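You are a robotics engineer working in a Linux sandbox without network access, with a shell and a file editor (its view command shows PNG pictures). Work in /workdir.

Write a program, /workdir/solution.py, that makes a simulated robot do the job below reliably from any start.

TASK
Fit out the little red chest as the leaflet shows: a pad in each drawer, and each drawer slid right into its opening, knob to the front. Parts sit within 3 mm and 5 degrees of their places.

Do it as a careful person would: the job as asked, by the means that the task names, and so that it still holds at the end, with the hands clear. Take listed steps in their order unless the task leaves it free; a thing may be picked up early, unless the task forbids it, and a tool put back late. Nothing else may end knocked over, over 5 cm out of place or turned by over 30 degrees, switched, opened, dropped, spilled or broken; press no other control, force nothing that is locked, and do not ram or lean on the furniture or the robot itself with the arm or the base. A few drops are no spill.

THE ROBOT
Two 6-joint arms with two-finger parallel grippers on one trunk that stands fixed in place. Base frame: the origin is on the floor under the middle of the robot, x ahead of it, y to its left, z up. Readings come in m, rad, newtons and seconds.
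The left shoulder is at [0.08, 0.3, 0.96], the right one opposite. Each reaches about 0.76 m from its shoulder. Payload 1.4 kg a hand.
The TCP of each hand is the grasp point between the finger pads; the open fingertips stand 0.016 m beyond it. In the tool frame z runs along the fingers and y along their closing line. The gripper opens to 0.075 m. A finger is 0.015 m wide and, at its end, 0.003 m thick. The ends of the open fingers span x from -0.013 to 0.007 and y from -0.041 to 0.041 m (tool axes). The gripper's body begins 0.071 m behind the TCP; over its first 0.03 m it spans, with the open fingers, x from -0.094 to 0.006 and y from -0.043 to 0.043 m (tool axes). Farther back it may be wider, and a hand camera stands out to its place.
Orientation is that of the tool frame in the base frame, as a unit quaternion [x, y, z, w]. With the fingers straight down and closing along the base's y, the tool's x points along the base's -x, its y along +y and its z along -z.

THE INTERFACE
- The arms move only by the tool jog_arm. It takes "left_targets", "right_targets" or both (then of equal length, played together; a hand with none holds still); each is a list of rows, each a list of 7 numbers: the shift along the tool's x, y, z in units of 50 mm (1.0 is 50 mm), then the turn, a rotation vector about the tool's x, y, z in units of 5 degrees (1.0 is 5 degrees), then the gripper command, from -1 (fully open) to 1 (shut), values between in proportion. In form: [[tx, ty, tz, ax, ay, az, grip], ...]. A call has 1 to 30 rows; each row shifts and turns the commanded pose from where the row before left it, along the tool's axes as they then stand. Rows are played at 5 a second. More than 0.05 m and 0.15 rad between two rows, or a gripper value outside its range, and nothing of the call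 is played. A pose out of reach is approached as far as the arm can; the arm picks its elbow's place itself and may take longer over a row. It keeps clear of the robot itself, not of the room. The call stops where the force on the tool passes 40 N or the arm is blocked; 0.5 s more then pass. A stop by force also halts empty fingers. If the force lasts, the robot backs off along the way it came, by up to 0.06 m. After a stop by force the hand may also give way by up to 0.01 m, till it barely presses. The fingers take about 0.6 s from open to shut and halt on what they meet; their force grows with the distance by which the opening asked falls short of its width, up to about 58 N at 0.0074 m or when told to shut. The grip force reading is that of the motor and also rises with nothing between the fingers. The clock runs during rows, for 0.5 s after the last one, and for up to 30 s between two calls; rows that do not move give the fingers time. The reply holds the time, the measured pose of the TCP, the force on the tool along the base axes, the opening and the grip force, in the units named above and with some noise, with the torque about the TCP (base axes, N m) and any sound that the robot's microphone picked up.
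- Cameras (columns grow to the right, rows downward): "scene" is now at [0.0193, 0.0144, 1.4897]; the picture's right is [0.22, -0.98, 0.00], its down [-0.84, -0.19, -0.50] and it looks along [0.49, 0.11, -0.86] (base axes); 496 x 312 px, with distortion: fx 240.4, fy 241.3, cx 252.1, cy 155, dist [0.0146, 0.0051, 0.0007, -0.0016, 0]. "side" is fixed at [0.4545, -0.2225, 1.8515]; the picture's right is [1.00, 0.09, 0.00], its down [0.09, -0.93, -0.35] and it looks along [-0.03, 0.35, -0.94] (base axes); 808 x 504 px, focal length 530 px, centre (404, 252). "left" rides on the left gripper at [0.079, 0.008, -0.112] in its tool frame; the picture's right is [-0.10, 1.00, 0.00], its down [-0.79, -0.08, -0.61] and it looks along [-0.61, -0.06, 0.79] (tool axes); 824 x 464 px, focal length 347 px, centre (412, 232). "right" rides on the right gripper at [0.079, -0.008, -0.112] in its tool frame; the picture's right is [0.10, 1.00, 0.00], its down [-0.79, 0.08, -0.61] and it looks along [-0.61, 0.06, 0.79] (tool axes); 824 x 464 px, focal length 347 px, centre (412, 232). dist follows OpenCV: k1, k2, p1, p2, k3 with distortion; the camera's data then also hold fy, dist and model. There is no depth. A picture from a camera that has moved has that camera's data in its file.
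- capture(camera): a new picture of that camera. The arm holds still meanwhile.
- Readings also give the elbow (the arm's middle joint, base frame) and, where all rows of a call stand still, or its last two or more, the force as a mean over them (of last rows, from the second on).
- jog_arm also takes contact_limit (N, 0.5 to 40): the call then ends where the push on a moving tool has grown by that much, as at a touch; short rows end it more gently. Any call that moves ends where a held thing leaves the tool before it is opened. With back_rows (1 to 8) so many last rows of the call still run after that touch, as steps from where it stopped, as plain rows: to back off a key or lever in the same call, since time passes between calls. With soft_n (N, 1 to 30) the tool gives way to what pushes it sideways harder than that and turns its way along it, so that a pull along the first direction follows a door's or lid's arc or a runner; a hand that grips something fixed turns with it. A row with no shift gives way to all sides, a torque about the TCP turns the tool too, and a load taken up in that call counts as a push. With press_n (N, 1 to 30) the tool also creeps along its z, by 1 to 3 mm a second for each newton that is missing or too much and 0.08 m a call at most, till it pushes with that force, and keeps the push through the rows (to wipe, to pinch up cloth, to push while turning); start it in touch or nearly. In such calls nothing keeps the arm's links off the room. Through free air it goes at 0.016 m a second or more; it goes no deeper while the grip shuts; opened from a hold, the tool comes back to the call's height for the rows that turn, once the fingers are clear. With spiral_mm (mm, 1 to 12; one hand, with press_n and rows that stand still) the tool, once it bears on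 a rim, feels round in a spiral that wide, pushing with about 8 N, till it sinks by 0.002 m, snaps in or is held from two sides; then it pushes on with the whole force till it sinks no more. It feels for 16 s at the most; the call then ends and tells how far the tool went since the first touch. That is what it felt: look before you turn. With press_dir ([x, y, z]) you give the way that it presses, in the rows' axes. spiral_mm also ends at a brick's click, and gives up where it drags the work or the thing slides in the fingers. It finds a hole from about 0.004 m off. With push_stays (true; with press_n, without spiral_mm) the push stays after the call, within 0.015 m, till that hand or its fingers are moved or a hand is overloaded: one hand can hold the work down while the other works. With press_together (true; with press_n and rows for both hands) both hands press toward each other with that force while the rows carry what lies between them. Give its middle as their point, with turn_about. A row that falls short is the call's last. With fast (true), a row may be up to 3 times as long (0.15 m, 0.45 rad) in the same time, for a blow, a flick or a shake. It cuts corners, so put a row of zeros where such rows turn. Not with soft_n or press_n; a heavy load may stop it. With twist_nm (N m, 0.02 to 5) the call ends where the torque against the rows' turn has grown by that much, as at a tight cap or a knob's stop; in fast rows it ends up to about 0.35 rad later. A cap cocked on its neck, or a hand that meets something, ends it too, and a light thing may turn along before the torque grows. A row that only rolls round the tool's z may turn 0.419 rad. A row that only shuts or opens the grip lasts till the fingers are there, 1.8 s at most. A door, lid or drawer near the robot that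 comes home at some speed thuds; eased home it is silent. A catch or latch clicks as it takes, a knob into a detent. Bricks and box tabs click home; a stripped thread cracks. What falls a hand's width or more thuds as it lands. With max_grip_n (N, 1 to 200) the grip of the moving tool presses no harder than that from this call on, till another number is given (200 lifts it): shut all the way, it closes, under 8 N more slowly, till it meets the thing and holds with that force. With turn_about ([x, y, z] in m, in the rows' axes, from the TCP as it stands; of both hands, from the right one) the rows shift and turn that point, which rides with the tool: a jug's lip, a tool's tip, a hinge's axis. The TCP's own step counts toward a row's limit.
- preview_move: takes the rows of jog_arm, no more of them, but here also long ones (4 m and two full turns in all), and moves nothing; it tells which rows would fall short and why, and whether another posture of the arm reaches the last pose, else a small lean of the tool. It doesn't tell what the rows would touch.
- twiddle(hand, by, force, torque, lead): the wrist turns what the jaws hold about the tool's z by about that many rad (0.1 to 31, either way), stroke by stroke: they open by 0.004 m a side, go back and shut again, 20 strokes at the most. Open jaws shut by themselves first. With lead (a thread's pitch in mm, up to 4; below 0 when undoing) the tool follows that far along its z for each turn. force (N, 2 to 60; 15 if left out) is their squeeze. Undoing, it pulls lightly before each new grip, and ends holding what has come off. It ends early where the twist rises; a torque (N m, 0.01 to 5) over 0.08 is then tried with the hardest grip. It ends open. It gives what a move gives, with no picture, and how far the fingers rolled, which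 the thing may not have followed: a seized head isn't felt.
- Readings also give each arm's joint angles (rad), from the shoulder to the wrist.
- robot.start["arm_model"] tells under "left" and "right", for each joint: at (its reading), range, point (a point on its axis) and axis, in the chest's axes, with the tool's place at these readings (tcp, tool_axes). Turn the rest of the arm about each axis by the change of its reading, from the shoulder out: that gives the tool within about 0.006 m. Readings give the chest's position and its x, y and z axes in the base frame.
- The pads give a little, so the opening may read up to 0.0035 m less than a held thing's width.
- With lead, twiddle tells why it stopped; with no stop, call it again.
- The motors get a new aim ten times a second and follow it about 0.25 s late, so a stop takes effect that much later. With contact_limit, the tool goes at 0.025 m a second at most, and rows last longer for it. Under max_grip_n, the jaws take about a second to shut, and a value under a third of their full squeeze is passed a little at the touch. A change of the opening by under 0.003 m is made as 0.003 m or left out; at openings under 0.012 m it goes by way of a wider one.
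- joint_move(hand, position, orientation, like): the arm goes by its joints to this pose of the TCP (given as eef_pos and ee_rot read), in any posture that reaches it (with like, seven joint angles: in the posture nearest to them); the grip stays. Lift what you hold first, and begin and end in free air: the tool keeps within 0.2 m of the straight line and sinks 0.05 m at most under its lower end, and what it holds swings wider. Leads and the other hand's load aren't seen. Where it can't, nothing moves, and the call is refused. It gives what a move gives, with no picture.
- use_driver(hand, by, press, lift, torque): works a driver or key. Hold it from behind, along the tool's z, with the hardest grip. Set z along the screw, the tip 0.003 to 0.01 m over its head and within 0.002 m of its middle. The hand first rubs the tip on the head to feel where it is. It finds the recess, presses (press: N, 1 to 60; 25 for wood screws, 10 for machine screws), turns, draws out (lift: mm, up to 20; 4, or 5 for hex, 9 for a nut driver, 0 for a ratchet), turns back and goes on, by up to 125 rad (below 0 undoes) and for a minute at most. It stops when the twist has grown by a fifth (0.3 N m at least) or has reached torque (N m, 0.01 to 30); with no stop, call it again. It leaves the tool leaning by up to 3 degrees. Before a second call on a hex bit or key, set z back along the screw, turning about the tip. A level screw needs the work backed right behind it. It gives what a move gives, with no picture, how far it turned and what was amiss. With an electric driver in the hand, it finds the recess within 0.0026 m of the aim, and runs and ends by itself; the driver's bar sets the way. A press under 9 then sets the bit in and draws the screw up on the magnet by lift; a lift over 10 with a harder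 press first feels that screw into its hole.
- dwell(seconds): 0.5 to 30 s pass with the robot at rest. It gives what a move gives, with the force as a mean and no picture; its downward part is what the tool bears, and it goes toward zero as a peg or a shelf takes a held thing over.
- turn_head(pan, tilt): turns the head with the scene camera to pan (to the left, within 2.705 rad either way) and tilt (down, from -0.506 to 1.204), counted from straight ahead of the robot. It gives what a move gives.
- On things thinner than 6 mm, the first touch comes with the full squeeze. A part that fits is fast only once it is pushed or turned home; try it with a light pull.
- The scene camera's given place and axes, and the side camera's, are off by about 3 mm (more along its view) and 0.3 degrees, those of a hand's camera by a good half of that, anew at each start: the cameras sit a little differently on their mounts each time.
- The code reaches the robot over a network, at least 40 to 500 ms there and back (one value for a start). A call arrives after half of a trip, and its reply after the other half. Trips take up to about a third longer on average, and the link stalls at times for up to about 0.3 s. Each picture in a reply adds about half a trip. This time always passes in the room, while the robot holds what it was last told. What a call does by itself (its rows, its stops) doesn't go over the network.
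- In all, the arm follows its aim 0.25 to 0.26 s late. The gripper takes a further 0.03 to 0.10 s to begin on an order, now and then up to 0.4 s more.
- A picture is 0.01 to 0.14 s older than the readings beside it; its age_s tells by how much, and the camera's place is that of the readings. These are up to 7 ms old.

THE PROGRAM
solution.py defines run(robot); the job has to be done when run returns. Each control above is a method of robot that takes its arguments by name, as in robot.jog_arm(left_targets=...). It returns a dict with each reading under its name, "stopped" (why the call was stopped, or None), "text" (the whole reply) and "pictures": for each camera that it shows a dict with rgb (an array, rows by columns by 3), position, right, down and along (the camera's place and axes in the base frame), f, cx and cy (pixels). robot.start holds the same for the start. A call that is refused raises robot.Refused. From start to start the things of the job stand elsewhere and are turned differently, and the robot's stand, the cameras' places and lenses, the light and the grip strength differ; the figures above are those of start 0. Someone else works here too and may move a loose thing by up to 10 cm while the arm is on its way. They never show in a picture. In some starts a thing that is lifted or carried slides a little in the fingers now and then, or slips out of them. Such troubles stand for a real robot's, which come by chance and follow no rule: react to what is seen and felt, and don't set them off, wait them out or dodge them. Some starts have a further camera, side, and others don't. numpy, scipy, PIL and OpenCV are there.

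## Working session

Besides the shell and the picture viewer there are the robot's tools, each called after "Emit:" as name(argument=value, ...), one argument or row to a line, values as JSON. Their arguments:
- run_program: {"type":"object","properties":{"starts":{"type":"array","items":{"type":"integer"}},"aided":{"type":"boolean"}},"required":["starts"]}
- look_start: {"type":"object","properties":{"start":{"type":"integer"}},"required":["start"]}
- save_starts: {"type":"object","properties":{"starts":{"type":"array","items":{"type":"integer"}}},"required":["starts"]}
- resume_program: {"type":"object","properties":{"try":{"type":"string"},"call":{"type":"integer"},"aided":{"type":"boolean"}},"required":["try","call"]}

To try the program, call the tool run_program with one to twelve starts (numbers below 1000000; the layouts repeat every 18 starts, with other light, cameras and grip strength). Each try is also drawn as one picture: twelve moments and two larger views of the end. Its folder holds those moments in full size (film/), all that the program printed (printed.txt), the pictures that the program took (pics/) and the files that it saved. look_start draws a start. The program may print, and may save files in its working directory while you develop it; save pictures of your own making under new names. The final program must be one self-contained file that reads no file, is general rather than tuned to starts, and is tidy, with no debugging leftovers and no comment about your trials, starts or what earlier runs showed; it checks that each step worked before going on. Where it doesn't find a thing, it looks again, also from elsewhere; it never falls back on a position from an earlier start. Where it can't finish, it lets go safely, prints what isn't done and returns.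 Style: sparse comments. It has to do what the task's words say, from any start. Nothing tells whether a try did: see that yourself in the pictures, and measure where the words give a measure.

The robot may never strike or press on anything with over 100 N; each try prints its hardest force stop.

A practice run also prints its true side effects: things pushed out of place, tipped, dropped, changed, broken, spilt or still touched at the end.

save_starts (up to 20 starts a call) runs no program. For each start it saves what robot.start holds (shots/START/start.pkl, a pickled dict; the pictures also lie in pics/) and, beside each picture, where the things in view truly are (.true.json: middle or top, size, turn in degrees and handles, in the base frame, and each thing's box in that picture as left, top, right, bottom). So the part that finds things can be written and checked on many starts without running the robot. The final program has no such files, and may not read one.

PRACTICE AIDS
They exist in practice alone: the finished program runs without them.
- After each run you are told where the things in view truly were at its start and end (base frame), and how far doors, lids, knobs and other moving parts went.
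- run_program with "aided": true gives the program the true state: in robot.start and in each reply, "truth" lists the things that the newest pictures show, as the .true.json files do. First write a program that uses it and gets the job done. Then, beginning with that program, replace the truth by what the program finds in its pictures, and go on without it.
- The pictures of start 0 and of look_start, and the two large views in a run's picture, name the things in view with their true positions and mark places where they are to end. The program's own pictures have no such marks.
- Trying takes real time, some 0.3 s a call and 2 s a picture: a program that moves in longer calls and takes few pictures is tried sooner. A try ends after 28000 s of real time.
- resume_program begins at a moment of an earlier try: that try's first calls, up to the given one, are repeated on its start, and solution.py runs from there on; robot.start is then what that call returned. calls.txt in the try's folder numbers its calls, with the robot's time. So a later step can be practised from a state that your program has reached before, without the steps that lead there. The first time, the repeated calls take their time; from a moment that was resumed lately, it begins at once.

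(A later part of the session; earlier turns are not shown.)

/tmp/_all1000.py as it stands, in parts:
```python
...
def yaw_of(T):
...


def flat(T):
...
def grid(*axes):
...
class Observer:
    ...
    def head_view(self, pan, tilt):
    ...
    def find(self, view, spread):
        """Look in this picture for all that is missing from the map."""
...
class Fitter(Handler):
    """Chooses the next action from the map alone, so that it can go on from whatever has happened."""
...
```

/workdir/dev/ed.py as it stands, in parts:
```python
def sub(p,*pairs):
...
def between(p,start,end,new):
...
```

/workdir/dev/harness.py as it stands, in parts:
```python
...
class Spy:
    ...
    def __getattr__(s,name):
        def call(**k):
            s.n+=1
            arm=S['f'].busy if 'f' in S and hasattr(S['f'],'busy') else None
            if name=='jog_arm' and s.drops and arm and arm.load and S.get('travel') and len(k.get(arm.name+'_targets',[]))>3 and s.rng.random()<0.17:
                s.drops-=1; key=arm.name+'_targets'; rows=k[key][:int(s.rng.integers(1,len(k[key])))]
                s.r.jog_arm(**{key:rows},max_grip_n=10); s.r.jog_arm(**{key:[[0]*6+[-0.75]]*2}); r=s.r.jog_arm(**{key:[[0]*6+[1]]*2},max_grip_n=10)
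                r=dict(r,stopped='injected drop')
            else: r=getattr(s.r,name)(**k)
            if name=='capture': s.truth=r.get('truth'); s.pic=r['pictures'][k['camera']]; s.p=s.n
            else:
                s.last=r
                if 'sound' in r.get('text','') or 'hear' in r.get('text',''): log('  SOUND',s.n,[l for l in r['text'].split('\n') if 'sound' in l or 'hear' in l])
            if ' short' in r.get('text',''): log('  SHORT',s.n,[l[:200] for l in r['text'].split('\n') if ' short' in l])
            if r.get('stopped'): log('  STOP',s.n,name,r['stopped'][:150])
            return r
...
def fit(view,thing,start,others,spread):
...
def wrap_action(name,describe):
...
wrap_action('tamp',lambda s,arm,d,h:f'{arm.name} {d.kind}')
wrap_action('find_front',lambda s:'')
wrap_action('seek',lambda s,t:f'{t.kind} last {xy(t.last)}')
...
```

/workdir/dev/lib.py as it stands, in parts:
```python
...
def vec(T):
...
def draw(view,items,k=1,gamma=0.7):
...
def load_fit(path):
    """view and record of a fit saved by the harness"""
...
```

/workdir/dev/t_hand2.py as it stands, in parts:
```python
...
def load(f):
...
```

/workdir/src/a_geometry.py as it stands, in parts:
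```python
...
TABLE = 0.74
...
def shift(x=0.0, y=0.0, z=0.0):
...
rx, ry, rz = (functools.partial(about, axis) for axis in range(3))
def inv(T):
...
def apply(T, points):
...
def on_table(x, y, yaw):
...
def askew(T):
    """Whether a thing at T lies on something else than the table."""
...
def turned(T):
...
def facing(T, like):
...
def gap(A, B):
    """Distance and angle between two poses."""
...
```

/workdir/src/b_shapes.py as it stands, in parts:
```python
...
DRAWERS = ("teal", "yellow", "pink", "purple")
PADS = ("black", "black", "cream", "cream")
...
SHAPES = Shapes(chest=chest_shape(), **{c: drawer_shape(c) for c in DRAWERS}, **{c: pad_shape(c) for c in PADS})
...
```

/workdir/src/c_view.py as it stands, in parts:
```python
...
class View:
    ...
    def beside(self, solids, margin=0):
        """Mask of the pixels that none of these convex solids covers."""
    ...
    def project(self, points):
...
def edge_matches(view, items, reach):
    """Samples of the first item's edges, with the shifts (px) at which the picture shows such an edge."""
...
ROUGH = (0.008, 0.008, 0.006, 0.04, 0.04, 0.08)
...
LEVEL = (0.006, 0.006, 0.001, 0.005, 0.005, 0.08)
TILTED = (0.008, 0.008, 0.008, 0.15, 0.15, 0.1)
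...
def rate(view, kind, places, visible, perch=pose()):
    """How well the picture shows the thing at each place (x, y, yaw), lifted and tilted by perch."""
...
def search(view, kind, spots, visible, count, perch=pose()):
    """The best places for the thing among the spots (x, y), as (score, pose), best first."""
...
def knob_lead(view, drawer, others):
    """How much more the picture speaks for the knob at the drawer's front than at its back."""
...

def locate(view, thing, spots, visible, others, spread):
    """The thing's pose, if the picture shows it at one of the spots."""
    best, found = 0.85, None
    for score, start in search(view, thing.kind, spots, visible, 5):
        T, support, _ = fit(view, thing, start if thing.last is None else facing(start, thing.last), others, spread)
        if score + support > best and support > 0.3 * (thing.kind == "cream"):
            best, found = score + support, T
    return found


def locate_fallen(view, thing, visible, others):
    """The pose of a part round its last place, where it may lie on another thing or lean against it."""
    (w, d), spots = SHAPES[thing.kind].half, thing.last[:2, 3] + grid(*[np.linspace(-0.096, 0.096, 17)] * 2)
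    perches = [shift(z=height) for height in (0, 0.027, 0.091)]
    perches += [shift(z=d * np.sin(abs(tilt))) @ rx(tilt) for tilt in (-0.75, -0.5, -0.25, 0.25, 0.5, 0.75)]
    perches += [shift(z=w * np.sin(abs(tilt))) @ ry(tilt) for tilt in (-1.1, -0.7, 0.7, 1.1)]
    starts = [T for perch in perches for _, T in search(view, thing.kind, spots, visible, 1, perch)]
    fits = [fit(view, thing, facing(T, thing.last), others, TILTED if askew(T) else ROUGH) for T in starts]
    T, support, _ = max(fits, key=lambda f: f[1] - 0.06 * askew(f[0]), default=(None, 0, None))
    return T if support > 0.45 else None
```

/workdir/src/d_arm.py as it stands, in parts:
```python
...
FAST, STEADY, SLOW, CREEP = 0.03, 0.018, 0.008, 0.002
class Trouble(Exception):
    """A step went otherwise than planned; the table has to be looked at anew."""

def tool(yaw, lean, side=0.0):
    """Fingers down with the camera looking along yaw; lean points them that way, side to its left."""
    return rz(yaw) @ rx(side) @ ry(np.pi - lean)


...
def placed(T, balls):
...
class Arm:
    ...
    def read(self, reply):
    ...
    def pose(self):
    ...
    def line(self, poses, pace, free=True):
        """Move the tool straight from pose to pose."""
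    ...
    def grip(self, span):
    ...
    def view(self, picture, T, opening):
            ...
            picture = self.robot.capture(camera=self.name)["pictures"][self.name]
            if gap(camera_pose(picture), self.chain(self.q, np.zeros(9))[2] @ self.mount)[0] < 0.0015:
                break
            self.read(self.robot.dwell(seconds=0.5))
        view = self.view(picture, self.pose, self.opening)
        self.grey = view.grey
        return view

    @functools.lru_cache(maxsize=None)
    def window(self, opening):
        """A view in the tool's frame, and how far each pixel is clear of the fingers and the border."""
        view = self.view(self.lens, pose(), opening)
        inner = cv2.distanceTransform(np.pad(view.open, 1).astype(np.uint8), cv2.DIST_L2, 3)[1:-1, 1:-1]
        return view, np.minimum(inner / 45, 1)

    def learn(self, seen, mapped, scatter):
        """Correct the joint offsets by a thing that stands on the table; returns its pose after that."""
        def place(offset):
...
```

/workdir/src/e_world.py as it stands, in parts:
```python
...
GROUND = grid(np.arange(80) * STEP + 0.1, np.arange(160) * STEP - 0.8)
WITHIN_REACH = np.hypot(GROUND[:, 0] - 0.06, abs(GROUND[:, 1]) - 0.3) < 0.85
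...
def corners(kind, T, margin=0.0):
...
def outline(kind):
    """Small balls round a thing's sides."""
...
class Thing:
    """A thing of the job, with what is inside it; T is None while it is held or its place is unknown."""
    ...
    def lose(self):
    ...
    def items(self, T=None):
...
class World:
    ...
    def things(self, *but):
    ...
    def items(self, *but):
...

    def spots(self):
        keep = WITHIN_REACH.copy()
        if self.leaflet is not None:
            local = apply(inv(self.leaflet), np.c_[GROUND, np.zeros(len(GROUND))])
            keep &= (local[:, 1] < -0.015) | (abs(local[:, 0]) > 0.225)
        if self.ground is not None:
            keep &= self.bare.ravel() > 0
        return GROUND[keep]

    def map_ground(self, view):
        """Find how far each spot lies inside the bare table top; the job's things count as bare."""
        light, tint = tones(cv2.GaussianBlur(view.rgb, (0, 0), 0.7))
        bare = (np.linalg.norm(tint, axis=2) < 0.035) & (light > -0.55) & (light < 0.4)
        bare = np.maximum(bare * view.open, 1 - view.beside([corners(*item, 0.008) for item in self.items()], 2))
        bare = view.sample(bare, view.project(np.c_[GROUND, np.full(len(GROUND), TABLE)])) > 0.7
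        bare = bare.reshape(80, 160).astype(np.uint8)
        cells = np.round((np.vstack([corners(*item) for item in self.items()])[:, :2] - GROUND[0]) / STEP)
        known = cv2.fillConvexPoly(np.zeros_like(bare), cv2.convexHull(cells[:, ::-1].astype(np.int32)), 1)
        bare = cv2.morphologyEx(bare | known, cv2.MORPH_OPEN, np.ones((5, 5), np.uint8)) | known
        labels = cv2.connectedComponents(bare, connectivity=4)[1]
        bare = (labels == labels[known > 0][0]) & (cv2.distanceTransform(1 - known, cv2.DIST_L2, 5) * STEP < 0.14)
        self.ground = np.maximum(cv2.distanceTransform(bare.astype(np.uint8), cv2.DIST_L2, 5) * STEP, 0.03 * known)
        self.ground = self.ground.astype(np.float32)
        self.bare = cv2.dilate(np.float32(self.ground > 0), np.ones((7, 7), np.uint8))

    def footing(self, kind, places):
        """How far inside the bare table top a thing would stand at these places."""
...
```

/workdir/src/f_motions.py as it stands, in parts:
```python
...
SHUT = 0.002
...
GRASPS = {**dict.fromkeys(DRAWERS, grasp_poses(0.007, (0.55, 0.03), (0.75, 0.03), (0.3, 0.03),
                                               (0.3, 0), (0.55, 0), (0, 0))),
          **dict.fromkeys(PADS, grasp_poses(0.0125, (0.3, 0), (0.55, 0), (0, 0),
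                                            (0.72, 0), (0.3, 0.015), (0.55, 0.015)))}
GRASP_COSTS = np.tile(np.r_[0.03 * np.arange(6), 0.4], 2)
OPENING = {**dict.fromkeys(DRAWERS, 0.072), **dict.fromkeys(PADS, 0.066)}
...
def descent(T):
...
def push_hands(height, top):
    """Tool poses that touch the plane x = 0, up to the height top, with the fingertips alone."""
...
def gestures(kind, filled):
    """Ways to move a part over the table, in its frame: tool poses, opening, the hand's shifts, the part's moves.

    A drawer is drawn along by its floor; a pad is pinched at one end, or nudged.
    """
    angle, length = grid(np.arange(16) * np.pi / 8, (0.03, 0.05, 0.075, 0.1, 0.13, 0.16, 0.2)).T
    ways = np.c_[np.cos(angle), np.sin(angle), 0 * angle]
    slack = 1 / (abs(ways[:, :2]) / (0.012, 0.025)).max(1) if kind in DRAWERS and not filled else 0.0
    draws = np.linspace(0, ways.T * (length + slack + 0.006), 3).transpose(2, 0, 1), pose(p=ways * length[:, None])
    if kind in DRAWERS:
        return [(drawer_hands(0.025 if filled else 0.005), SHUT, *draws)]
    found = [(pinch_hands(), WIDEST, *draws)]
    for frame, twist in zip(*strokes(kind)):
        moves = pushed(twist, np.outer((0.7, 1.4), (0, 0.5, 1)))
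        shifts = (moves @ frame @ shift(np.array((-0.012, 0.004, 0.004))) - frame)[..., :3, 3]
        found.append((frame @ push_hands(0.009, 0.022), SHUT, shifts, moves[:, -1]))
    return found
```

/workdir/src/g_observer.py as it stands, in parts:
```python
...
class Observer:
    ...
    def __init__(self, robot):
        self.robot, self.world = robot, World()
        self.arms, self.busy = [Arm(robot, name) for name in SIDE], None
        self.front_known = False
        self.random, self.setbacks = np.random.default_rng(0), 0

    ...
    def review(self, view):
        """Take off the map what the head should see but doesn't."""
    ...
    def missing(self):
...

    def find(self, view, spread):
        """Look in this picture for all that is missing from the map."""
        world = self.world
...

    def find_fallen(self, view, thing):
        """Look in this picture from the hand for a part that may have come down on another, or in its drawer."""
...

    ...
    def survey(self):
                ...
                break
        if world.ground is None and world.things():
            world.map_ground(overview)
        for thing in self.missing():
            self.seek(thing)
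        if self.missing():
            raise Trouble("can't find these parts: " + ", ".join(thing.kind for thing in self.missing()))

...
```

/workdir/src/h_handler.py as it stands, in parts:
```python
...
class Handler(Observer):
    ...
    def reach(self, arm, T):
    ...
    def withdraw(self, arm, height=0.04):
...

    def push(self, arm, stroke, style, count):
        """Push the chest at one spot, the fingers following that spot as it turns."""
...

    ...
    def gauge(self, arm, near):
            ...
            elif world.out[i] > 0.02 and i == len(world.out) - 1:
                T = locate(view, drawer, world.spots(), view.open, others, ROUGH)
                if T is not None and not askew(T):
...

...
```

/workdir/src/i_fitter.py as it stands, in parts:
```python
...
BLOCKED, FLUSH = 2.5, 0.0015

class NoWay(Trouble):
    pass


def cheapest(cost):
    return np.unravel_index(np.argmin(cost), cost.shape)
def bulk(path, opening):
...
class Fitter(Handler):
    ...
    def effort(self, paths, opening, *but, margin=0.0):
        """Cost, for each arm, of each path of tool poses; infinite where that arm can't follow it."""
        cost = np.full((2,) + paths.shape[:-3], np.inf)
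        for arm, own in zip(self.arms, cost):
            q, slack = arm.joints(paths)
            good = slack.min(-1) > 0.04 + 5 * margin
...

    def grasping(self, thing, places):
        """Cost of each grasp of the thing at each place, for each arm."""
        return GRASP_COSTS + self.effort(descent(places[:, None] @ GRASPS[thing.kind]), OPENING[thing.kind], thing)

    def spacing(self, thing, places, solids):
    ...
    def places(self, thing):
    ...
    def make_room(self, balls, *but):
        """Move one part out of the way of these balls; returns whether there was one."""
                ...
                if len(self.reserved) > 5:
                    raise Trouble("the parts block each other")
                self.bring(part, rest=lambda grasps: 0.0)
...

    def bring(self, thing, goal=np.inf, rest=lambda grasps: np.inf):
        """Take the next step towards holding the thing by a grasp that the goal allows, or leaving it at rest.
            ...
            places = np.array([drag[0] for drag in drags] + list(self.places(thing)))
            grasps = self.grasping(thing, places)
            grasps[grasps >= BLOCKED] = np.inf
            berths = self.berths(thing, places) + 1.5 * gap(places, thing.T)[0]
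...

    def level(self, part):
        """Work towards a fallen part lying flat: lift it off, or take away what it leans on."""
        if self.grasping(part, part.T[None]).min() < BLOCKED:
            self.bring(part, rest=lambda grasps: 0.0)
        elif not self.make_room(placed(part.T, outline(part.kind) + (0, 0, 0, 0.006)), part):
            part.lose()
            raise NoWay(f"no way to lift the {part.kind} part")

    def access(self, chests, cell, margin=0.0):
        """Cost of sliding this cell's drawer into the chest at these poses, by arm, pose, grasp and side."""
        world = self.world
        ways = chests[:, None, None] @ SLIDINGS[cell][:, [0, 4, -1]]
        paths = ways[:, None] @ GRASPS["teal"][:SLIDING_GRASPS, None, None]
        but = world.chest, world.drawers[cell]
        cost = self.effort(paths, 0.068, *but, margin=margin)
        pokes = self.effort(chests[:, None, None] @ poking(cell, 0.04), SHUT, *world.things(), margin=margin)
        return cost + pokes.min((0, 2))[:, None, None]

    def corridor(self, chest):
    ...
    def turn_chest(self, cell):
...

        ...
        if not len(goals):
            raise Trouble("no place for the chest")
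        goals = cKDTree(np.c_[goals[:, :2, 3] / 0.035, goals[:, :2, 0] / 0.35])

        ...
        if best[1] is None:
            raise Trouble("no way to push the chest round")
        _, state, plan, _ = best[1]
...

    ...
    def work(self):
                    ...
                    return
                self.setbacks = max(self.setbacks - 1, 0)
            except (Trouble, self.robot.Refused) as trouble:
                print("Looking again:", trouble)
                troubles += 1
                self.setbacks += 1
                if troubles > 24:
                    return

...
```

```bash
cd /workdir/dev; cat > t_ph.py <<'EOF'
# scores of true and false finds, in head and hand pictures
from lib import *
import json,random
def pic_of(j):
    d=json.load(open(j)); d['rgb']=cv2.imread(j[:-4]+'png')[...,::-1]
    if 'f' not in d: d['f']=d.get('fx') or d.get('focal')
    return d
class Rob:
    def __init__(s,pic): s.start=pickle.load(open('../shots/0/start.pkl','rb')); s.pic=pic
    def turn_head(s,**k): pass
    def capture(s,camera): return {'pictures':{'scene':s.pic}}
def cands(view,thing,spots,visible,others,spread):
    out=[]
    for score,start in search(view,thing.kind,spots,visible,5):
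        T,sup,_=fit(view,thing,start,others,spread); n=len(edge_matches(view,thing.items(T)+others,3)[0])
        out.append((score,sup,n,T))
    return out
rows=[]
runs=sorted(glob.glob('../runs/02[2-5]_*'))[int(sys.argv[1])::2]
for run in runs:
    js=sorted(glob.glob(run+'/pics/*_scene.json'))
    if len(js)<2: continue
    pic=pic_of(js[0] if not js[0].split('/')[-1].startswith('000') else js[1])
    f=Fitter(Rob(pic)); w=f.world; view=f.head_view(0,0)
    found=search(view,'leaflet',grid(np.arange(0.4,1.0,0.025),np.arange(-0.6,0.6,0.025)),view.open,2); w.leaflet=found[0][1]
    f.find(view,LEVEL); w.map_ground(view)
    for t in w.things():
        T,sup,_=fit(view,t,t.T,w.items(t),LEVEL); vis=view.open*view.beside([corners(o.kind,o.T) for o in w.things(t) if gap(o.T,pose())[0]<gap(t.T,pose())[0]])
        rows.append(('head',True,t.kind,rate(view,t.kind,np.array([[*t.T[:2,3],yaw_of(t.T)]]),vis)[0],sup,len(edge_matches(view,t.items(T)+w.items(t),3)[0]),run,0))
    vis=view.open*view.beside([corners(o.kind,o.T) for o in w.things()]+[corners('leaflet',w.leaflet)])
    for k in ['chest',*DRAWERS,'black','cream']:
        for sc,sup,n,T in cands(view,Thing(k),w.spots(),vis,w.items(),LEVEL): rows.append(('head',False,k,sc,sup,n,run,w.footing(k,T[None])[0]))
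    fs=sorted(glob.glob(run+'/f*.pkl')); random.seed(1); random.shuffle(fs); c=0
    for p in fs:
        d=pickle.load(open(p,'rb'))
        if d['spread']!=ROUGH or d['result'][1]<0.5 or not isinstance(d['kind'],str): continue
        c+=1
        if c>5: break
        v,d=load_fit(p); items=[(d['kind'],d['result'][0])]+d['others']
        vis=v.open*v.beside([corners(*i) for i in items if isinstance(i[0],str)]+[corners('leaflet',w.leaflet)])
        for k in [*DRAWERS,'black','cream']:
            for sc,sup,n,T in cands(v,Thing(k),w.spots(),vis,items,ROUGH): rows.append(('hand',False,k,sc,sup,n,p,w.footing(k,flat(T)[None])[0]))
        for i,(k,T) in enumerate(items):
            if isinstance(k,str) and k!='chest' and abs(T[2,3]-TABLE)<0.002:
                rest=items[:i]+items[i+1:]; t=Thing(k)
                cs=[x for x in cands(v,t,T[:2,3]+grid(*[np.linspace(-.02,.02,5)]*2),v.open*v.beside([corners(*o) for o in rest if isinstance(o[0],str) and gap(o[1],T)[0]>0.02]),rest,ROUGH) if gap(x[3],T)[0]<0.03]
                if cs: sc,sup,n,_=max(cs,key=lambda x:x[0]+x[1]); rows.append(('hand',True,k,sc,sup,n,p,0))
    pickle.dump(rows,open(f'/tmp/ph{sys.argv[1]}.pkl','wb'))
EOF
cat ../runs/025_start113/pics/137_scene.json | head -c 700; ls ../runs/025_start113/pics | head -5; export OMP_NUM_THREADS=1; (timeout 560 python t_ph.py 0 & timeout 560 python t_ph.py 1; wait) 2>&1 | tail
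```

```text
{"position": [0.0205, -0.0001, 1.4894], "right": [-0.0016, -1.0, 0.0], "down": [-0.8673, 0.0014, -0.4978], "along": [0.4978, -0.0008, -0.8673], "f": 233.3, "cx": 252.1, "cy": 155.0, "fy": 234.2, "dist": [0.0146, 0.0051, 0.0007, -0.0016, 0], "model": "radial", "age_s": 0.042}000_left.json
000_left.png
000_right.json
000_right.png
000_scene.json
```

```bash
cd /workdir/dev; cat > t_ph2.py <<'EOF'
import pickle,numpy as np
rows=pickle.load(open('/tmp/ph0.pkl','rb'))+pickle.load(open('/tmp/ph1.pkl','rb'))
print(len({r[6].split('/')[2] for r in rows}),'runs')
for cam in ('head','hand'):
  for k in ['chest','teal','yellow','pink','purple','black','cream']:
    t=np.array([r[3:6] for r in rows if r[:3]==(cam,True,k)]).reshape(-1,3); f=np.array([r[3:6]+r[7:] for r in rows if r[:3]==(cam,False,k)]).reshape(-1,4)
    if len(t): print(cam,k,'true',len(t),'score',np.percentile(t[:,0],(0,5,50)).round(2),'sup',np.percentile(t[:,1],(0,5,50)).round(2),'sum',np.percentile(t[:,:2].sum(1),(0,5,50)).round(2),'n',np.percentile(t[:,2],(0,5,50)).round())
    f=f[f[:,0]+f[:,1]>0.75]
    if len(f): print('      false',len(f),' '.join('%.2f+%.2f(%d,%d)'%(*x[:3],x[3]*1000) for x in f[np.argsort(-f[:,0]-f[:,1])][:9]))
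EOF
python t_ph2.py
```

```text
36 runs
head chest true 36 score [0.62 0.72 0.9 ] sup [0.67 0.71 0.8 ] sum [1.32 1.47 1.65] n [195. 244. 303.]
head teal true 36 score [0.33 0.48 0.89] sup [0.32 0.36 0.53] sum [0.67 0.86 1.42] n [132. 142. 306.]
      false 6 0.52+0.51(176,117) 0.56+0.41(168,26) 0.66+0.31(102,27) 0.52+0.43(248,25) 0.40+0.54(183,117) 0.34+0.46(192,131)
head yellow true 36 score [0.63 0.72 0.82] sup [0.31 0.5  0.58] sum [0.94 1.26 1.4 ] n [221. 266. 307.]
      false 46 0.55+0.58(234,73) 0.60+0.50(245,50) 0.55+0.51(231,135) 0.42+0.63(271,114) 0.64+0.38(275,0) 0.50+0.48(288,135) 0.39+0.57(230,80) 0.68+0.28(225,0) 0.57+0.38(227,0)
head pink true 36 score [0.61 0.71 0.83] sup [0.47 0.48 0.67] sum [1.25 1.26 1.47] n [272. 284. 311.]
      false 3 0.38+0.70(302,92) 0.38+0.42(274,40) 0.32+0.45(192,83)
head purple true 36 score [0.64 0.76 0.92] sup [0.4  0.44 0.52] sum [1.19 1.22 1.43] n [208. 226. 310.]
      false 4 0.38+0.70(95,29) 0.29+0.71(319,54) 0.35+0.45(226,55) 0.39+0.39(243,15)
head black true 72 score [0.87 0.93 1.  ] sup [0.68 0.75 0.86] sum [1.67 1.74 1.85] n [ 93. 115. 134.]
      false 53 0.84+0.54(117,113) 0.66+0.47(101,116) 0.67+0.43(92,66) 0.66+0.41(59,81) 0.63+0.43(53,112) 0.64+0.42(52,110) 0.56+0.47(84,111) 0.58+0.46(72,116) 0.66+0.36(71,145)
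head cream true 72 score [0.68 0.78 0.94] sup [0.53 0.68 0.79] sum [1.34 1.51 1.71] n [ 86.  90. 125.]
      false 108 0.76+0.62(54,0) 0.84+0.45(89,0) 0.75+0.54(85,0) 0.81+0.46(90,0) 0.77+0.49(69,0) 0.73+0.53(78,0) 0.69+0.55(65,0) 0.78+0.44(68,0) 0.72+0.50(83,0)
hand teal true 34 score [0.39 0.58 1.11] sup [0.03 0.14 0.72] sum [0.49 0.71 1.83] n [ 66. 158. 260.]
      false 8 0.81+0.64(205,50) 0.55+0.83(141,54) 0.82+0.34(206,15) 0.35+0.77(268,137) 0.78+0.29(123,0) 0.84+0.14(237,55) 0.62+0.23(131,0) 0.66+0.12(132,0)
hand yellow true 27 score [0.31 0.34 1.02] sup [0.05 0.17 0.72] sum [0.4  0.49 1.75] n [ 54.  82. 236.]
      false 151 0.99+0.55(216,29) 0.99+0.49(237,38) 0.58+0.86(29,0) 0.74+0.68(74,40) 0.65+0.75(155,136) 0.82+0.52(122,76) 0.43+0.85(29,0) 0.55+0.73(218,87) 0.85+0.41(179,60)
hand pink true 56 score [0.3  0.54 1.06] sup [0.31 0.49 0.75] sum [0.68 1.06 1.78] n [ 62.  71. 202.]
      false 105 1.12+0.66(160,70) 1.06+0.71(230,84) 1.02+0.70(183,52) 0.92+0.80(183,51) 0.96+0.67(67,22) 1.08+0.55(83,16) 0.99+0.63(252,30) 0.98+0.63(105,28) 1.03+0.57(155,35)
hand purple true 41 score [0.34 0.4  1.03] sup [0.15 0.26 0.65] sum [0.53 0.67 1.65] n [ 50.  97. 231.]
      false 83 1.31+0.78(142,62) 1.13+0.81(60,24) 1.12+0.81(101,25) 1.11+0.81(43,34) 1.04+0.82(46,34) 1.06+0.79(140,63) 1.17+0.65(139,40) 1.05+0.72(114,29) 1.12+0.64(114,71)
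hand black true 42 score [0.28 0.49 0.97] sup [0.52 0.56 0.78] sum [0.84 1.01 1.77] n [43. 48. 81.]
      false 244 0.86+0.89(28,67) 0.90+0.85(16,65) 0.71+0.80(69,136) 0.86+0.63(131,130) 0.60+0.87(61,132) 0.78+0.60(25,37) 0.60+0.76(12,120) 1.04+0.30(17,109) 0.88+0.45(43,65)
hand cream true 100 score [0.37 0.46 0.83] sup [0.01 0.26 0.63] sum [0.47 0.77 1.47] n [21. 39. 92.]
      false 241 0.97+0.74(98,75) 0.87+0.82(39,104) 0.85+0.83(33,104) 0.94+0.69(164,126) 1.04+0.50(50,111) 0.87+0.64(76,133) 0.82+0.66(141,176) 0.86+0.62(125,107) 0.71+0.77(117,27)
```

```bash
cd /workdir/dev; cat > t_ph3.py <<'EOF'
import sys
sys.argv=['x','999']
exec(open('t_ph.py').read().split('rows=[]')[0])
rows=pickle.load(open('/tmp/ph0.pkl','rb'))+pickle.load(open('/tmp/ph1.pkl','rb'))
ims=[]
for k,cnt in (('teal',3),('yellow',8),('pink',1),('black',4),('cream',8)):
  seen=set()
  for r in sorted([r for r in rows if r[:3]==('head',False,k)],key=lambda r:-r[3]-r[4]):
    run=r[6]
    if run in seen or len(seen)>=cnt: continue
    seen.add(run)
    js=sorted(glob.glob(run+'/pics/*_scene.json'))
    pic=pic_of(js[0] if not js[0].split('/')[-1].startswith('000') else js[1])
    f=Fitter(Rob(pic)); w=f.world; view=f.head_view(0,0)
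    found=search(view,'leaflet',grid(np.arange(0.4,1.0,0.025),np.arange(-0.6,0.6,0.025)),view.open,2); w.leaflet=found[0][1]
    f.find(view,LEVEL); w.map_ground(view)
    vis=view.open*view.beside([corners(o.kind,o.T) for o in w.things()]+[corners('leaflet',w.leaflet)])
    sc,sup,n,T=max(cands(view,Thing(k),w.spots(),vis,w.items(),LEVEL),key=lambda x:x[0]+x[1])
    im=draw(view,[(k,T)],4); u=np.clip((view.project(T[:3,3])*4).astype(int),130,np.array(im.shape[1::-1])-130)
    im=im[u[1]-130:u[1]+130,u[0]-130:u[0]+130].copy(); cv2.putText(im,'%s %s %.2f+%.2f'%(run[-11:],k,sc,sup),(2,14),0,0.45,(0,0,255),1); ims.append(im)
cv2.imwrite('a.png',np.vstack([np.hstack(ims[i:i+6]) for i in range(0,24,6)]))
EOF
python t_ph3.py
```

```text
(no output)
```

View /workdir/dev/a.png

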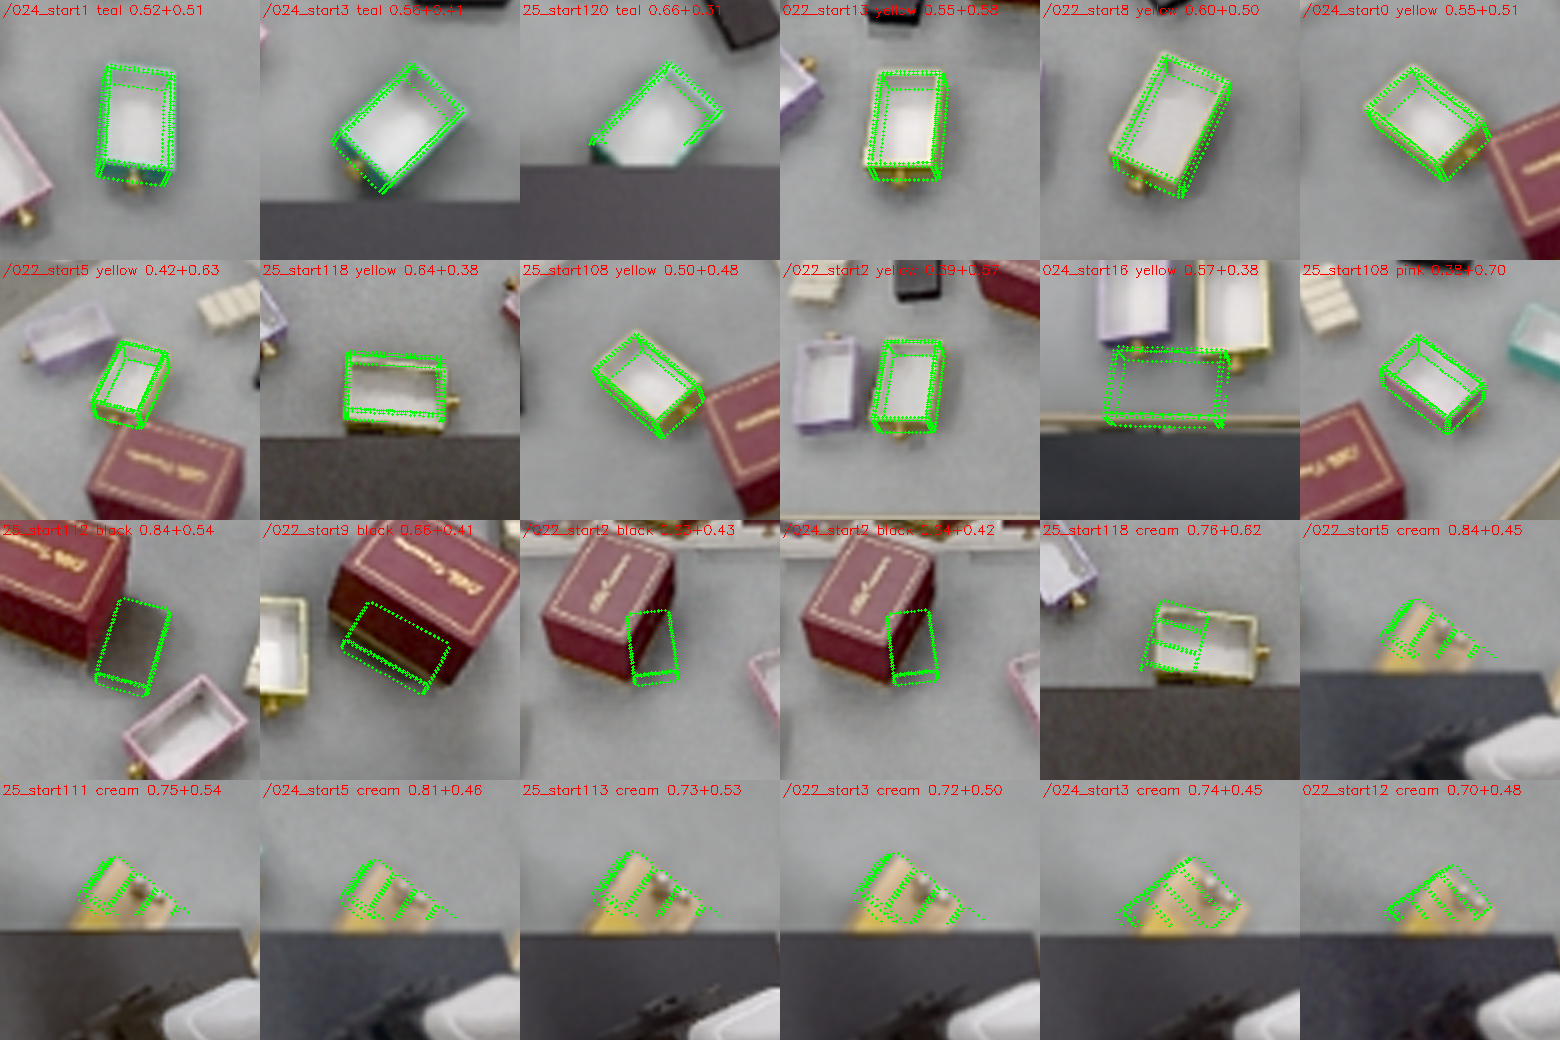

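```bash
cd /workdir; cat src/a_geometry.py | sed -n 1,105p; head -16 runs/025_start118/log.txt | cut -c1-140; cat dev/ed.py
```

```text
"""Fits out the drawer chest: a pad into each drawer, each drawer into its opening.

The head camera maps the table. A hand camera measures each part against its known shape just
before it is handled, so that the arm's own errors drop out. The chest is pushed round if its
front can't be reached. Frames of things: origin under the middle, y from front to back, z up.
"""
import contextlib
import functools
import itertools

import cv2
import numpy as np
from scipy.spatial import cKDTree
from scipy.spatial.transform import Rotation

TABLE = 0.74
SIDE = {"left": 1.0, "right": -1.0}
UP = np.array([0.0, 0.0, 1.0])


# ---------------------------------------------------------------- poses

def pose(R=np.eye(3), p=(0.0, 0.0, 0.0)):
    T = np.zeros(np.broadcast_shapes(np.shape(R)[:-2], np.shape(p)[:-1]) + (4, 4))
    T[..., :3, :3], T[..., :3, 3], T[..., 3, 3] = R, p, 1
    return T


def shift(x=0.0, y=0.0, z=0.0):
    return pose(p=np.stack(np.broadcast_arrays(x, y, z), -1))


def about(axis, angle):
    T = pose(p=np.zeros(np.shape(angle) + (3,)))
    i, j = (axis + 1) % 3, (axis + 2) % 3
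    T[..., i, i] = T[..., j, j] = np.cos(angle)
    T[..., j, i], T[..., i, j] = np.sin(angle), -np.sin(angle)
    return T


rx, ry, rz = (functools.partial(about, axis) for axis in range(3))


def inv(T):
    R = np.swapaxes(T[..., :3, :3], -1, -2)
    return pose(R, -(R @ T[..., :3, 3:])[..., 0])


def apply(T, points):
    return np.asarray(points) @ np.swapaxes(T[..., :3, :3], -1, -2) + T[..., None, :3, 3]


def rotvec(T):
    return Rotation.from_matrix(T[..., :3, :3]).as_rotvec()


def from_vector(v):
    return pose(Rotation.from_rotvec(v[3:]).as_matrix(), v[:3])


def to_vector(T):
    return np.concatenate([T[..., :3, 3], rotvec(T)], -1)


def on_table(x, y, yaw):
    return shift(x, y, TABLE) @ rz(yaw)


def yaw_of(T):
    return np.arctan2(T[..., 1, 0] - T[..., 0, 1], T[..., 0, 0] + T[..., 1, 1])


def flat(T):
    return on_table(T[0, 3], T[1, 3], yaw_of(T))


def askew(T):
    """Whether a thing at T lies on something else than the table."""
    return T[2, 2] < np.cos(0.13) or T[2, 3] > TABLE + 0.013


def turned(T):
    return T @ rz(np.pi)


def raised(T, height):
    return shift(z=height) @ T


def facing(T, like):
    return turned(T) if T[:3, 1] @ like[:3, 1] < 0 else T


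def wrap(a):
    return (a + np.pi) % (2 * np.pi) - np.pi


def gap(A, B):
    """Distance and angle between two poses."""
    cos = ((A[..., :3, :3] * B[..., :3, :3]).sum((-1, -2)) - 1) / 2
    return np.linalg.norm(A[..., :3, 3] - B[..., :3, 3], axis=-1), np.arccos(np.clip(cos, -1, 1))


def grid(*axes):
    return np.stack(np.meshgrid(*axes, indexing="ij"), -1).reshape(-1, len(axes))
cwd /workdir/runs/025_start118 [[0.506, -0.088, 0.785]]
    survey 7 chest None > (503,-80,60) | chest(506,-88,61 z45)
    survey 7 teal None > (299,-403,-94) | drawer(302,-413,-95 z15)
    survey 7 yellow None > (480,-724,179) | 
    survey 7 pink None > (291,-229,132) | drawer(293,-238,132 z15)
    survey 7 purple None > (304,78,-57) | drawer(309,72,-56 z15)
    survey 7 black None > (479,44,98) | brooch(482,37,-82 z11)
    survey 7 black None > (517,-375,102) | brooch(520,-384,-78 z11)
    survey 7 cream None > (461,-268,121) | ring(463,-276,-59 z11)
    survey 7 cream None > (481,161,82) | ring(483,153,-96 z11)
   7 find_front 
      fit 10 chest 0.65 moved -1.2 0.7 1.5 / -0.3 0.5 -0.3
    measure 10 chest [0.53 0.17 0.19 0.2  0.65 0.65] (503,-80,60) > (501,-80,60) | chest(506,-88,61 z45)
    contrast 0.11540091 24 20
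    survey 15 yellow (480,-724,179) > (229,-70,177) | drawer(221,-77,-7 z15)
  15 pick right black (517,-375,102) g9
def sub(p,*pairs):
    p='/workdir/'+p; s=open(p).read()
    for a,b in pairs:
        assert a in s,(p,a)
        s=s.replace(a,b)
    open(p,'w').write(s)
def between(p,start,end,new):
    p='/workdir/'+p; s=open(p).read(); a=s.index(start); b=s.index(end,a) if end else len(s)
    open(p,'w').write(s[:a]+new+s[b:])
```

```bash
cd /workdir/dev; grep -n -B6 -A8 "STOP" ../runs/025_start120/log.txt | cut -c1-170; grep -n -B10 -A6 "missed its" ../runs/025_start118/log.txt | cut -c1-150 | head -60
```

```text
270-      fit 498 ('cream', 0.029) 0.42 moved 0.6 -0.0 -0.0 / -0.1 -0.0 -0.3
271-      fit 498 ('cream', 0.029) 0.57 moved -0.2 -0.6 3.2 / 5.1 -0.0 0.5
272-      in-hand error [0.1 5.8 2.8] tilt est 16 true 12
273-      fit 501 ('cream', 0.029) 0.59 moved -0.0 -0.0 -0.0 / -0.1 -0.0 0.1
274-      fit 501 ('cream', 0.029) 0.59 moved 0.1 0.4 0.1 / 0.0 -0.0 0.2
275-      in-hand error [0.3 5.2 3.4] tilt est 12 true 7
276:  STOP 504 jog_arm stopped in row 1 (left hand): the force on the tool passed its limit at 40 N (the readings are from after the stop); the commanded pose is now the 
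277-    measure 509 purple [0.8  0.8  0.34] (558,212,180) > (557,211,180) | ring(563,210,180 z14) drawer(564,210,180 z15)
278-    lodging 0.25 106 0.23 seen 1.00
279- 514 pick left purple (557,211,180) g0
280-    measure 518 purple [0.84 0.84 0.33] (557,211,180) > (558,210,179) | ring(563,210,180 z14) drawer(564,210,180 z15)
281-    lodging 0.31 106 0.29 seen 1.00
282-      fit 526 purple 0.72 moved -2.6 3.2 3.2 / 0.4 -0.0 -0.4
283-      fit 526 purple 0.78 moved 0.0 1.7 -0.1 / 0.5 -0.2 -0.2
284- 526 slide left cell 3 side 1 (510,52,-55)
164-      fit 303 chest 0.81 moved 0.2 -0.3 -0.1 / -0.1 -0.0 -0.3
165-      fit 303 yellow 0.55 moved -0.0 0.2 -0.0 / 0.1 -0.1 -0.1
166-      fit 303 yellow 0.56 moved -0.0 0.3 -0.1 / 0.0 -0.1 -0.0
167-      in-hand error [0.2 1.  0.5] tilt est 7 true 7
168-      fit 309 chest 0.87 moved 1.3 4.4 0.6 / 0.2 -0.1 -0.2
169-      fit 309 chest 0.86 moved -0.1 0.5 -0.1 / 0.0 -0.0 0.1
170-      fit 309 yellow 0.54 moved -0.2 0.2 -0.2 / -0.1 0.0 0.2
171-      fit 309 yellow 0.55 moved -0.0 0.2 -0.1 / 0.0 0.1 0.1
172-      in-hand error [ 0.1  4.7 -0.5] tilt est 2 true 2
173-    miss [ -0.1 -10.6  -3.8]
174:   !! slide the yellow drawer missed its opening
175- 313 set_down 
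176- 316 put right (485,-176,-72)
177-      fit 320 yellow 0.43 moved -0.1 -0.1 -0.2 / -0.3 0.0 0.1
178-      fit 320 yellow 0.51 moved -1.6 0.9 -1.8 / -1.5 0.3 0.8
179- 328 pick right yellow (484,-176,-72) g0
180-      fit 331 yellow 0.61 moved 0.0 -0.0 0.0 / -0.0 -0.0 -0.0
```

```bash
cd /workdir; cp -r src src_bak025; cd dev; cat > /tmp/e1.py <<'EOF'
import sys; sys.path.insert(0,'/workdir/dev')
from ed import *
between('src/c_view.py','def locate(view','def locate_fallen','')
between('src/c_view.py','def locate_fallen',None,'''def locate_fallen(view, thing, visible, others):
    """The pose of a part round its last place, where it may lie on its side, on another thing or against it."""
    (w, d), spots = SHAPES[thing.kind].half, thing.last[:2, 3] + grid(*[np.linspace(-0.096, 0.096, 17)] * 2)
    perches = [shift(z=height) for height in (0, 0.027, 0.091)]
    perches += [shift(z=d * np.sin(abs(tilt))) @ rx(tilt) for tilt in (-0.75, -0.5, -0.25, 0.25, 0.5, 0.75)]
    perches += [shift(z=w * np.sin(abs(tilt))) @ ry(tilt) for tilt in (-1.57, -1.1, -0.7, 0.7, 1.1, 1.57)]
    starts = [T for perch in perches for _, T in search(view, thing.kind, spots, visible, 1, perch)]
    best, found = 0.45, None
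    for start in starts + [thing.last] * askew(thing.last):
        T, support, _ = fit(view, thing, facing(start, thing.last), others, TILTED if askew(start) else ROUGH)
        seen = len(edge_matches(view, thing.items(T) + others, 3)[0]) / (110 if thing.kind in DRAWERS else 45)
        if (score := support * min(seen, 1) - 0.06 * askew(T)) > best:
            best, found = score, T
    return found
''')
sub('src/a_geometry.py',("return T[2, 2] < np.cos(0.13) or T[2, 3] > TABLE + 0.013","return bool(T[2, 2] < np.cos(0.13) or T[2, 3] > TABLE + 0.013)"))
between('src/e_world.py','    def spots(self)','    def map_ground','''    def spots(self, thing):
        """Where to look for a thing."""
        keep = WITHIN_REACH.copy()
        if self.leaflet is not None:
            local = apply(inv(self.leaflet), np.c_[GROUND, np.zeros(len(GROUND))])
            keep &= (local[:, 1] < -0.015) | (abs(local[:, 0]) > 0.225)
        if self.ground is not None:
            near = thing.last is not None and np.linalg.norm(GROUND - thing.last[:2, 3], axis=1) < 0.11
            keep &= (self.bare.ravel() > 0) | near
        return GROUND[keep]

''')
between('src/g_observer.py','    def find(self, view, spread)','    def find_fallen','''    def locate(self, view, thing, visible, others, spread):
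        """The thing's pose, if the picture shows it standing on the table."""
        world, found = self.world, None
        best = {"black": 1.4, "cream": 1.15}.get(thing.kind, 0.85) - 0.08 * min(self.stuck, 4)
        for score, start in search(view, thing.kind, world.spots(thing), visible, 5):
            T, support, _ = fit(view, thing, start if thing.last is None else facing(start, thing.last), others, spread)
            if world.ground is not None and world.footing(thing.kind, flat(T)[None])[0] == 0:
                score -= 0.4
            if score + support > best and support > (0.4 if spread is ROUGH else 0.3 * (thing.kind == "cream")):
                best, found = score + support, T
        return found

    def find(self, view, spread):
        """Look in this picture for all that is missing from the map."""
        world = self.world
        for thing in self.missing():
            solids = [corners(other.kind, other.T) for other in world.things()]
            if world.leaflet is not None and thing is not world.chest:
                solids.append(corners("leaflet", world.leaflet))
            T = self.locate(view, thing, view.open * view.beside(solids), world.items(), spread)
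            if T is not None:
                thing.T = flat(T)
                if thing is world.chest and thing.last is not None and gap(T, thing.last)[1] > 0.9:
                    self.front_known = False
                if thing.kind in DRAWERS and knob_lead(view, thing, world.items(thing)) < -0.1:
                    thing.T = turned(thing.T)

''')
sub('src/g_observer.py',("self.random, self.setbacks = np.random.default_rng(0), 0","self.random, self.setbacks, self.stuck = np.random.default_rng(0), 0, 0"),
("""        if world.ground is None and world.things():
            world.map_ground(overview)
""","""        if world.ground is None:
            self.review(overview)
            if world.things():
                world.map_ground(overview)
                self.find(overview, LEVEL)
"""),
("""raise Trouble("can't find these parts: \"""","""raise NoWay("can't find these parts: \""""))
sub('src/h_handler.py',("T = locate(view, drawer, world.spots(), view.open, others, ROUGH)","T = self.locate(view, drawer, view.open, others, ROUGH)"))
sub('src/i_fitter.py',("""class NoWay(Trouble):
    pass


""",""),
("""        cost = np.full((2,) + paths.shape[:-3], np.inf)
""","""        cost = np.full((2,) + paths.shape[:-3], np.inf)
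        margin -= 0.0015 * min(self.stuck, 4)
"""),
("""    def grasping(self, thing, places):
        \"\"\"Cost of each grasp of the thing at each place, for each arm.\"\"\"
        return GRASP_COSTS + self.effort(descent(places[:, None] @ GRASPS[thing.kind]), OPENING[thing.kind], thing)
""","""    def grasping(self, thing, places, margin=0.0):
        \"\"\"Cost of each grasp of the thing at each place, for each arm.\"\"\"
        paths = descent(places[:, None] @ GRASPS[thing.kind])
        return GRASP_COSTS + self.effort(paths, OPENING[thing.kind], thing, margin=margin)
"""),
("grasps = self.grasping(thing, places)\n","grasps = self.grasping(thing, places, 0.005)\n"),
('raise Trouble("the parts block each other")','raise NoWay("the parts block each other")'),
('raise Trouble("no place for the chest")','raise NoWay("no place for the chest")'),
('raise Trouble("no way to push the chest round")','raise NoWay("no way to push the chest round")'),
("""                self.setbacks = max(self.setbacks - 1, 0)
""","""                self.setbacks, self.stuck = max(self.setbacks - 1, 0), 0
"""),
("""                self.setbacks += 1
""","""                self.setbacks += 1
                self.stuck += isinstance(trouble, NoWay)
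"""))
sub('src/d_arm.py',('''def tool(yaw''','''class NoWay(Trouble):
    """Nothing was found, or no step; the next try is less choosy."""


def tool(yaw'''))
between('src/f_motions.py','    A drawer is drawn along by its floor','    slack = ','''    A drawer is drawn from inside, and not sideways, which would tip it; a pad is pinched at one end, or nudged.
    """
    angle, length = grid(np.arange(16) * np.pi / 8, (0.03, 0.05, 0.075, 0.1, 0.13, 0.16, 0.2)).T
    angle, length = (a[(abs(np.cos(angle)) < 0.75) | (kind in PADS)] for a in (angle, length))
    ways = np.c_[np.cos(angle), np.sin(angle), 0 * angle]
''')
sub('src/f_motions.py',('''@functools.lru_cache(maxsize=None)
def gestures''','''TOPPLE_HANDS = push_hands(0.04, 0.056)


def toppling(kind, T):
    """For a part on its side: the fingertips' way against its upper edge, and where it then comes to lie."""
    shape = SHAPES[kind]
    frame = on_table(*apply(T, (0, 0, shape.height))[0, :2], np.arctan2(-T[1, 2], -T[0, 2]))
    way = frame @ shift(np.array([-0.014, -0.014, 0.035]), 0, np.array([0.035, 0, 0]))
    return way, facing(frame @ shift(shape.height + shape.half[0]), T)


@functools.lru_cache(maxsize=None)
def gestures'''))
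sub('src/h_handler.py',('''    def push(self, arm''','''    def topple(self, arm, part, hand):
        """Tip a part that lies on its side back onto its bottom."""
        arm.grip(SHUT)
        way, landing = toppling(part.kind, part.T)
        above, beside, beyond = way @ hand
        self.reach(arm, above)
        arm.line([beside], SLOW)
        part.T, part.last = None, landing
        arm.line([beyond], 2 * CREEP, False)
        self.withdraw(arm)

    def push(self, arm'''))
between('src/i_fitter.py','    def level(self','    def access(','''    def level(self, part):
        """Work towards a fallen part lying flat: tip it back, lift it off, or take away what it leans on."""
        if abs(part.T[2, 0]) > 0.85:
            way, landing = toppling(part.kind, part.T)
            paths, swept = way @ TOPPLE_HANDS[:, None], placed(landing, outline(part.kind))
            cost = self.effort(paths, SHUT, part) + TOPPLE_HANDS[:, 2, 2]
            a, h = cheapest(cost)
            if cost[a, h] < np.inf:
                if not self.make_room(np.vstack([swept, bulk(paths[h], SHUT)]), part):
                    self.topple(self.arms[a], part, TOPPLE_HANDS[h])
                return
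        if self.grasping(part, part.T[None]).min() < BLOCKED:
            self.bring(part, rest=lambda grasps: 0.0)
        elif not self.make_room(placed(part.T, outline(part.kind) + (0, 0, 0, 0.006)), part):
            part.lose()
            raise NoWay(f"no way to lift the {part.kind} part")

''')
sub('dev/harness.py',("wrap_action('find_front'","wrap_action('topple',lambda s,arm,d,h:f'{arm.name} {d.kind} {vec(d.T)}')\nwrap_action('find_front'"))
EOF
python /tmp/e1.py; grep -n "def height\|self.height\|self.half" ../src/b_shapes.py; python - <<'EOF'
from lib import *
print(len(TOPPLE_HANDS),{k:(SHAPES[k].half,SHAPES[k].height) for k in ('teal','black','cream')})
for n in (167,207,260,281):
    v,d=load_fit(f'../runs/025_start113/f{n:04d}_yellow.pkl')
    t=Thing('yellow',last={167:on_table(.403,-.24,-1.6),207:on_table(.405,-.135,-1.67),260:on_table(.39,.195,-.77),281:on_table(.303,.148,-.87)}[n])
    T=locate_fallen(v,t,v.open,d['others']); print(n,None if T is None else (vec(T),T[2,:3],len(edge_matches(v,t.items(T)+d['others'],3)[0])))
    if T is not None: print(toppling('yellow',T)[0][:,:3,3],vec(toppling('yellow',T)[1]))
EOF
```

```text
23:        self.half, self.height, self.boxes = np.array(half), height, boxes
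112 {'teal': (array([0.03, 0.04]), 0.03), 'black': (array([0.02, 0.04]), 0.022), 'cream': (array([0.02, 0.04]), 0.022)}
167 ('404.8 -134.5 767.3 / 62.1 56.5 -80.5', array([-0.97, -0.01,  0.25]), 278)
[[ 0.4  -0.18  0.78]
 [ 0.4  -0.18  0.74]
 [ 0.41 -0.13  0.74]] 407.8 -105.7 740.0 / -0.0 -0.0 -95.8
207 ('435.9 -176.4 752.4 / 29.8 30.7 -95.6', array([-0.61, -0.06,  0.79]), 201)
[[ 0.43 -0.21  0.78]
 [ 0.43 -0.21  0.74]
 [ 0.44 -0.16  0.74]] 438.7 -136.8 740.0 / -0.0 -0.0 -94.0
260 ('347.0 189.1 764.9 / 29.7 73.1 -38.0', array([-0.97, -0.01,  0.22]), 195)
[[0.38 0.16 0.78]
 [0.38 0.16 0.74]
 [0.34 0.19 0.74]] 326.5 209.3 740.0 / 0.0 0.0 -44.6
281 ('252.8 45.4 775.7 / -43.4 -108.2 -28.9', array([ 0.91,  0.01, -0.41]), 213)
[[0.22 0.07 0.78]
 [0.22 0.07 0.74]
 [0.26 0.04 0.74]] 274.7 23.9 740.0 / 0.0 0.0 -44.5
```

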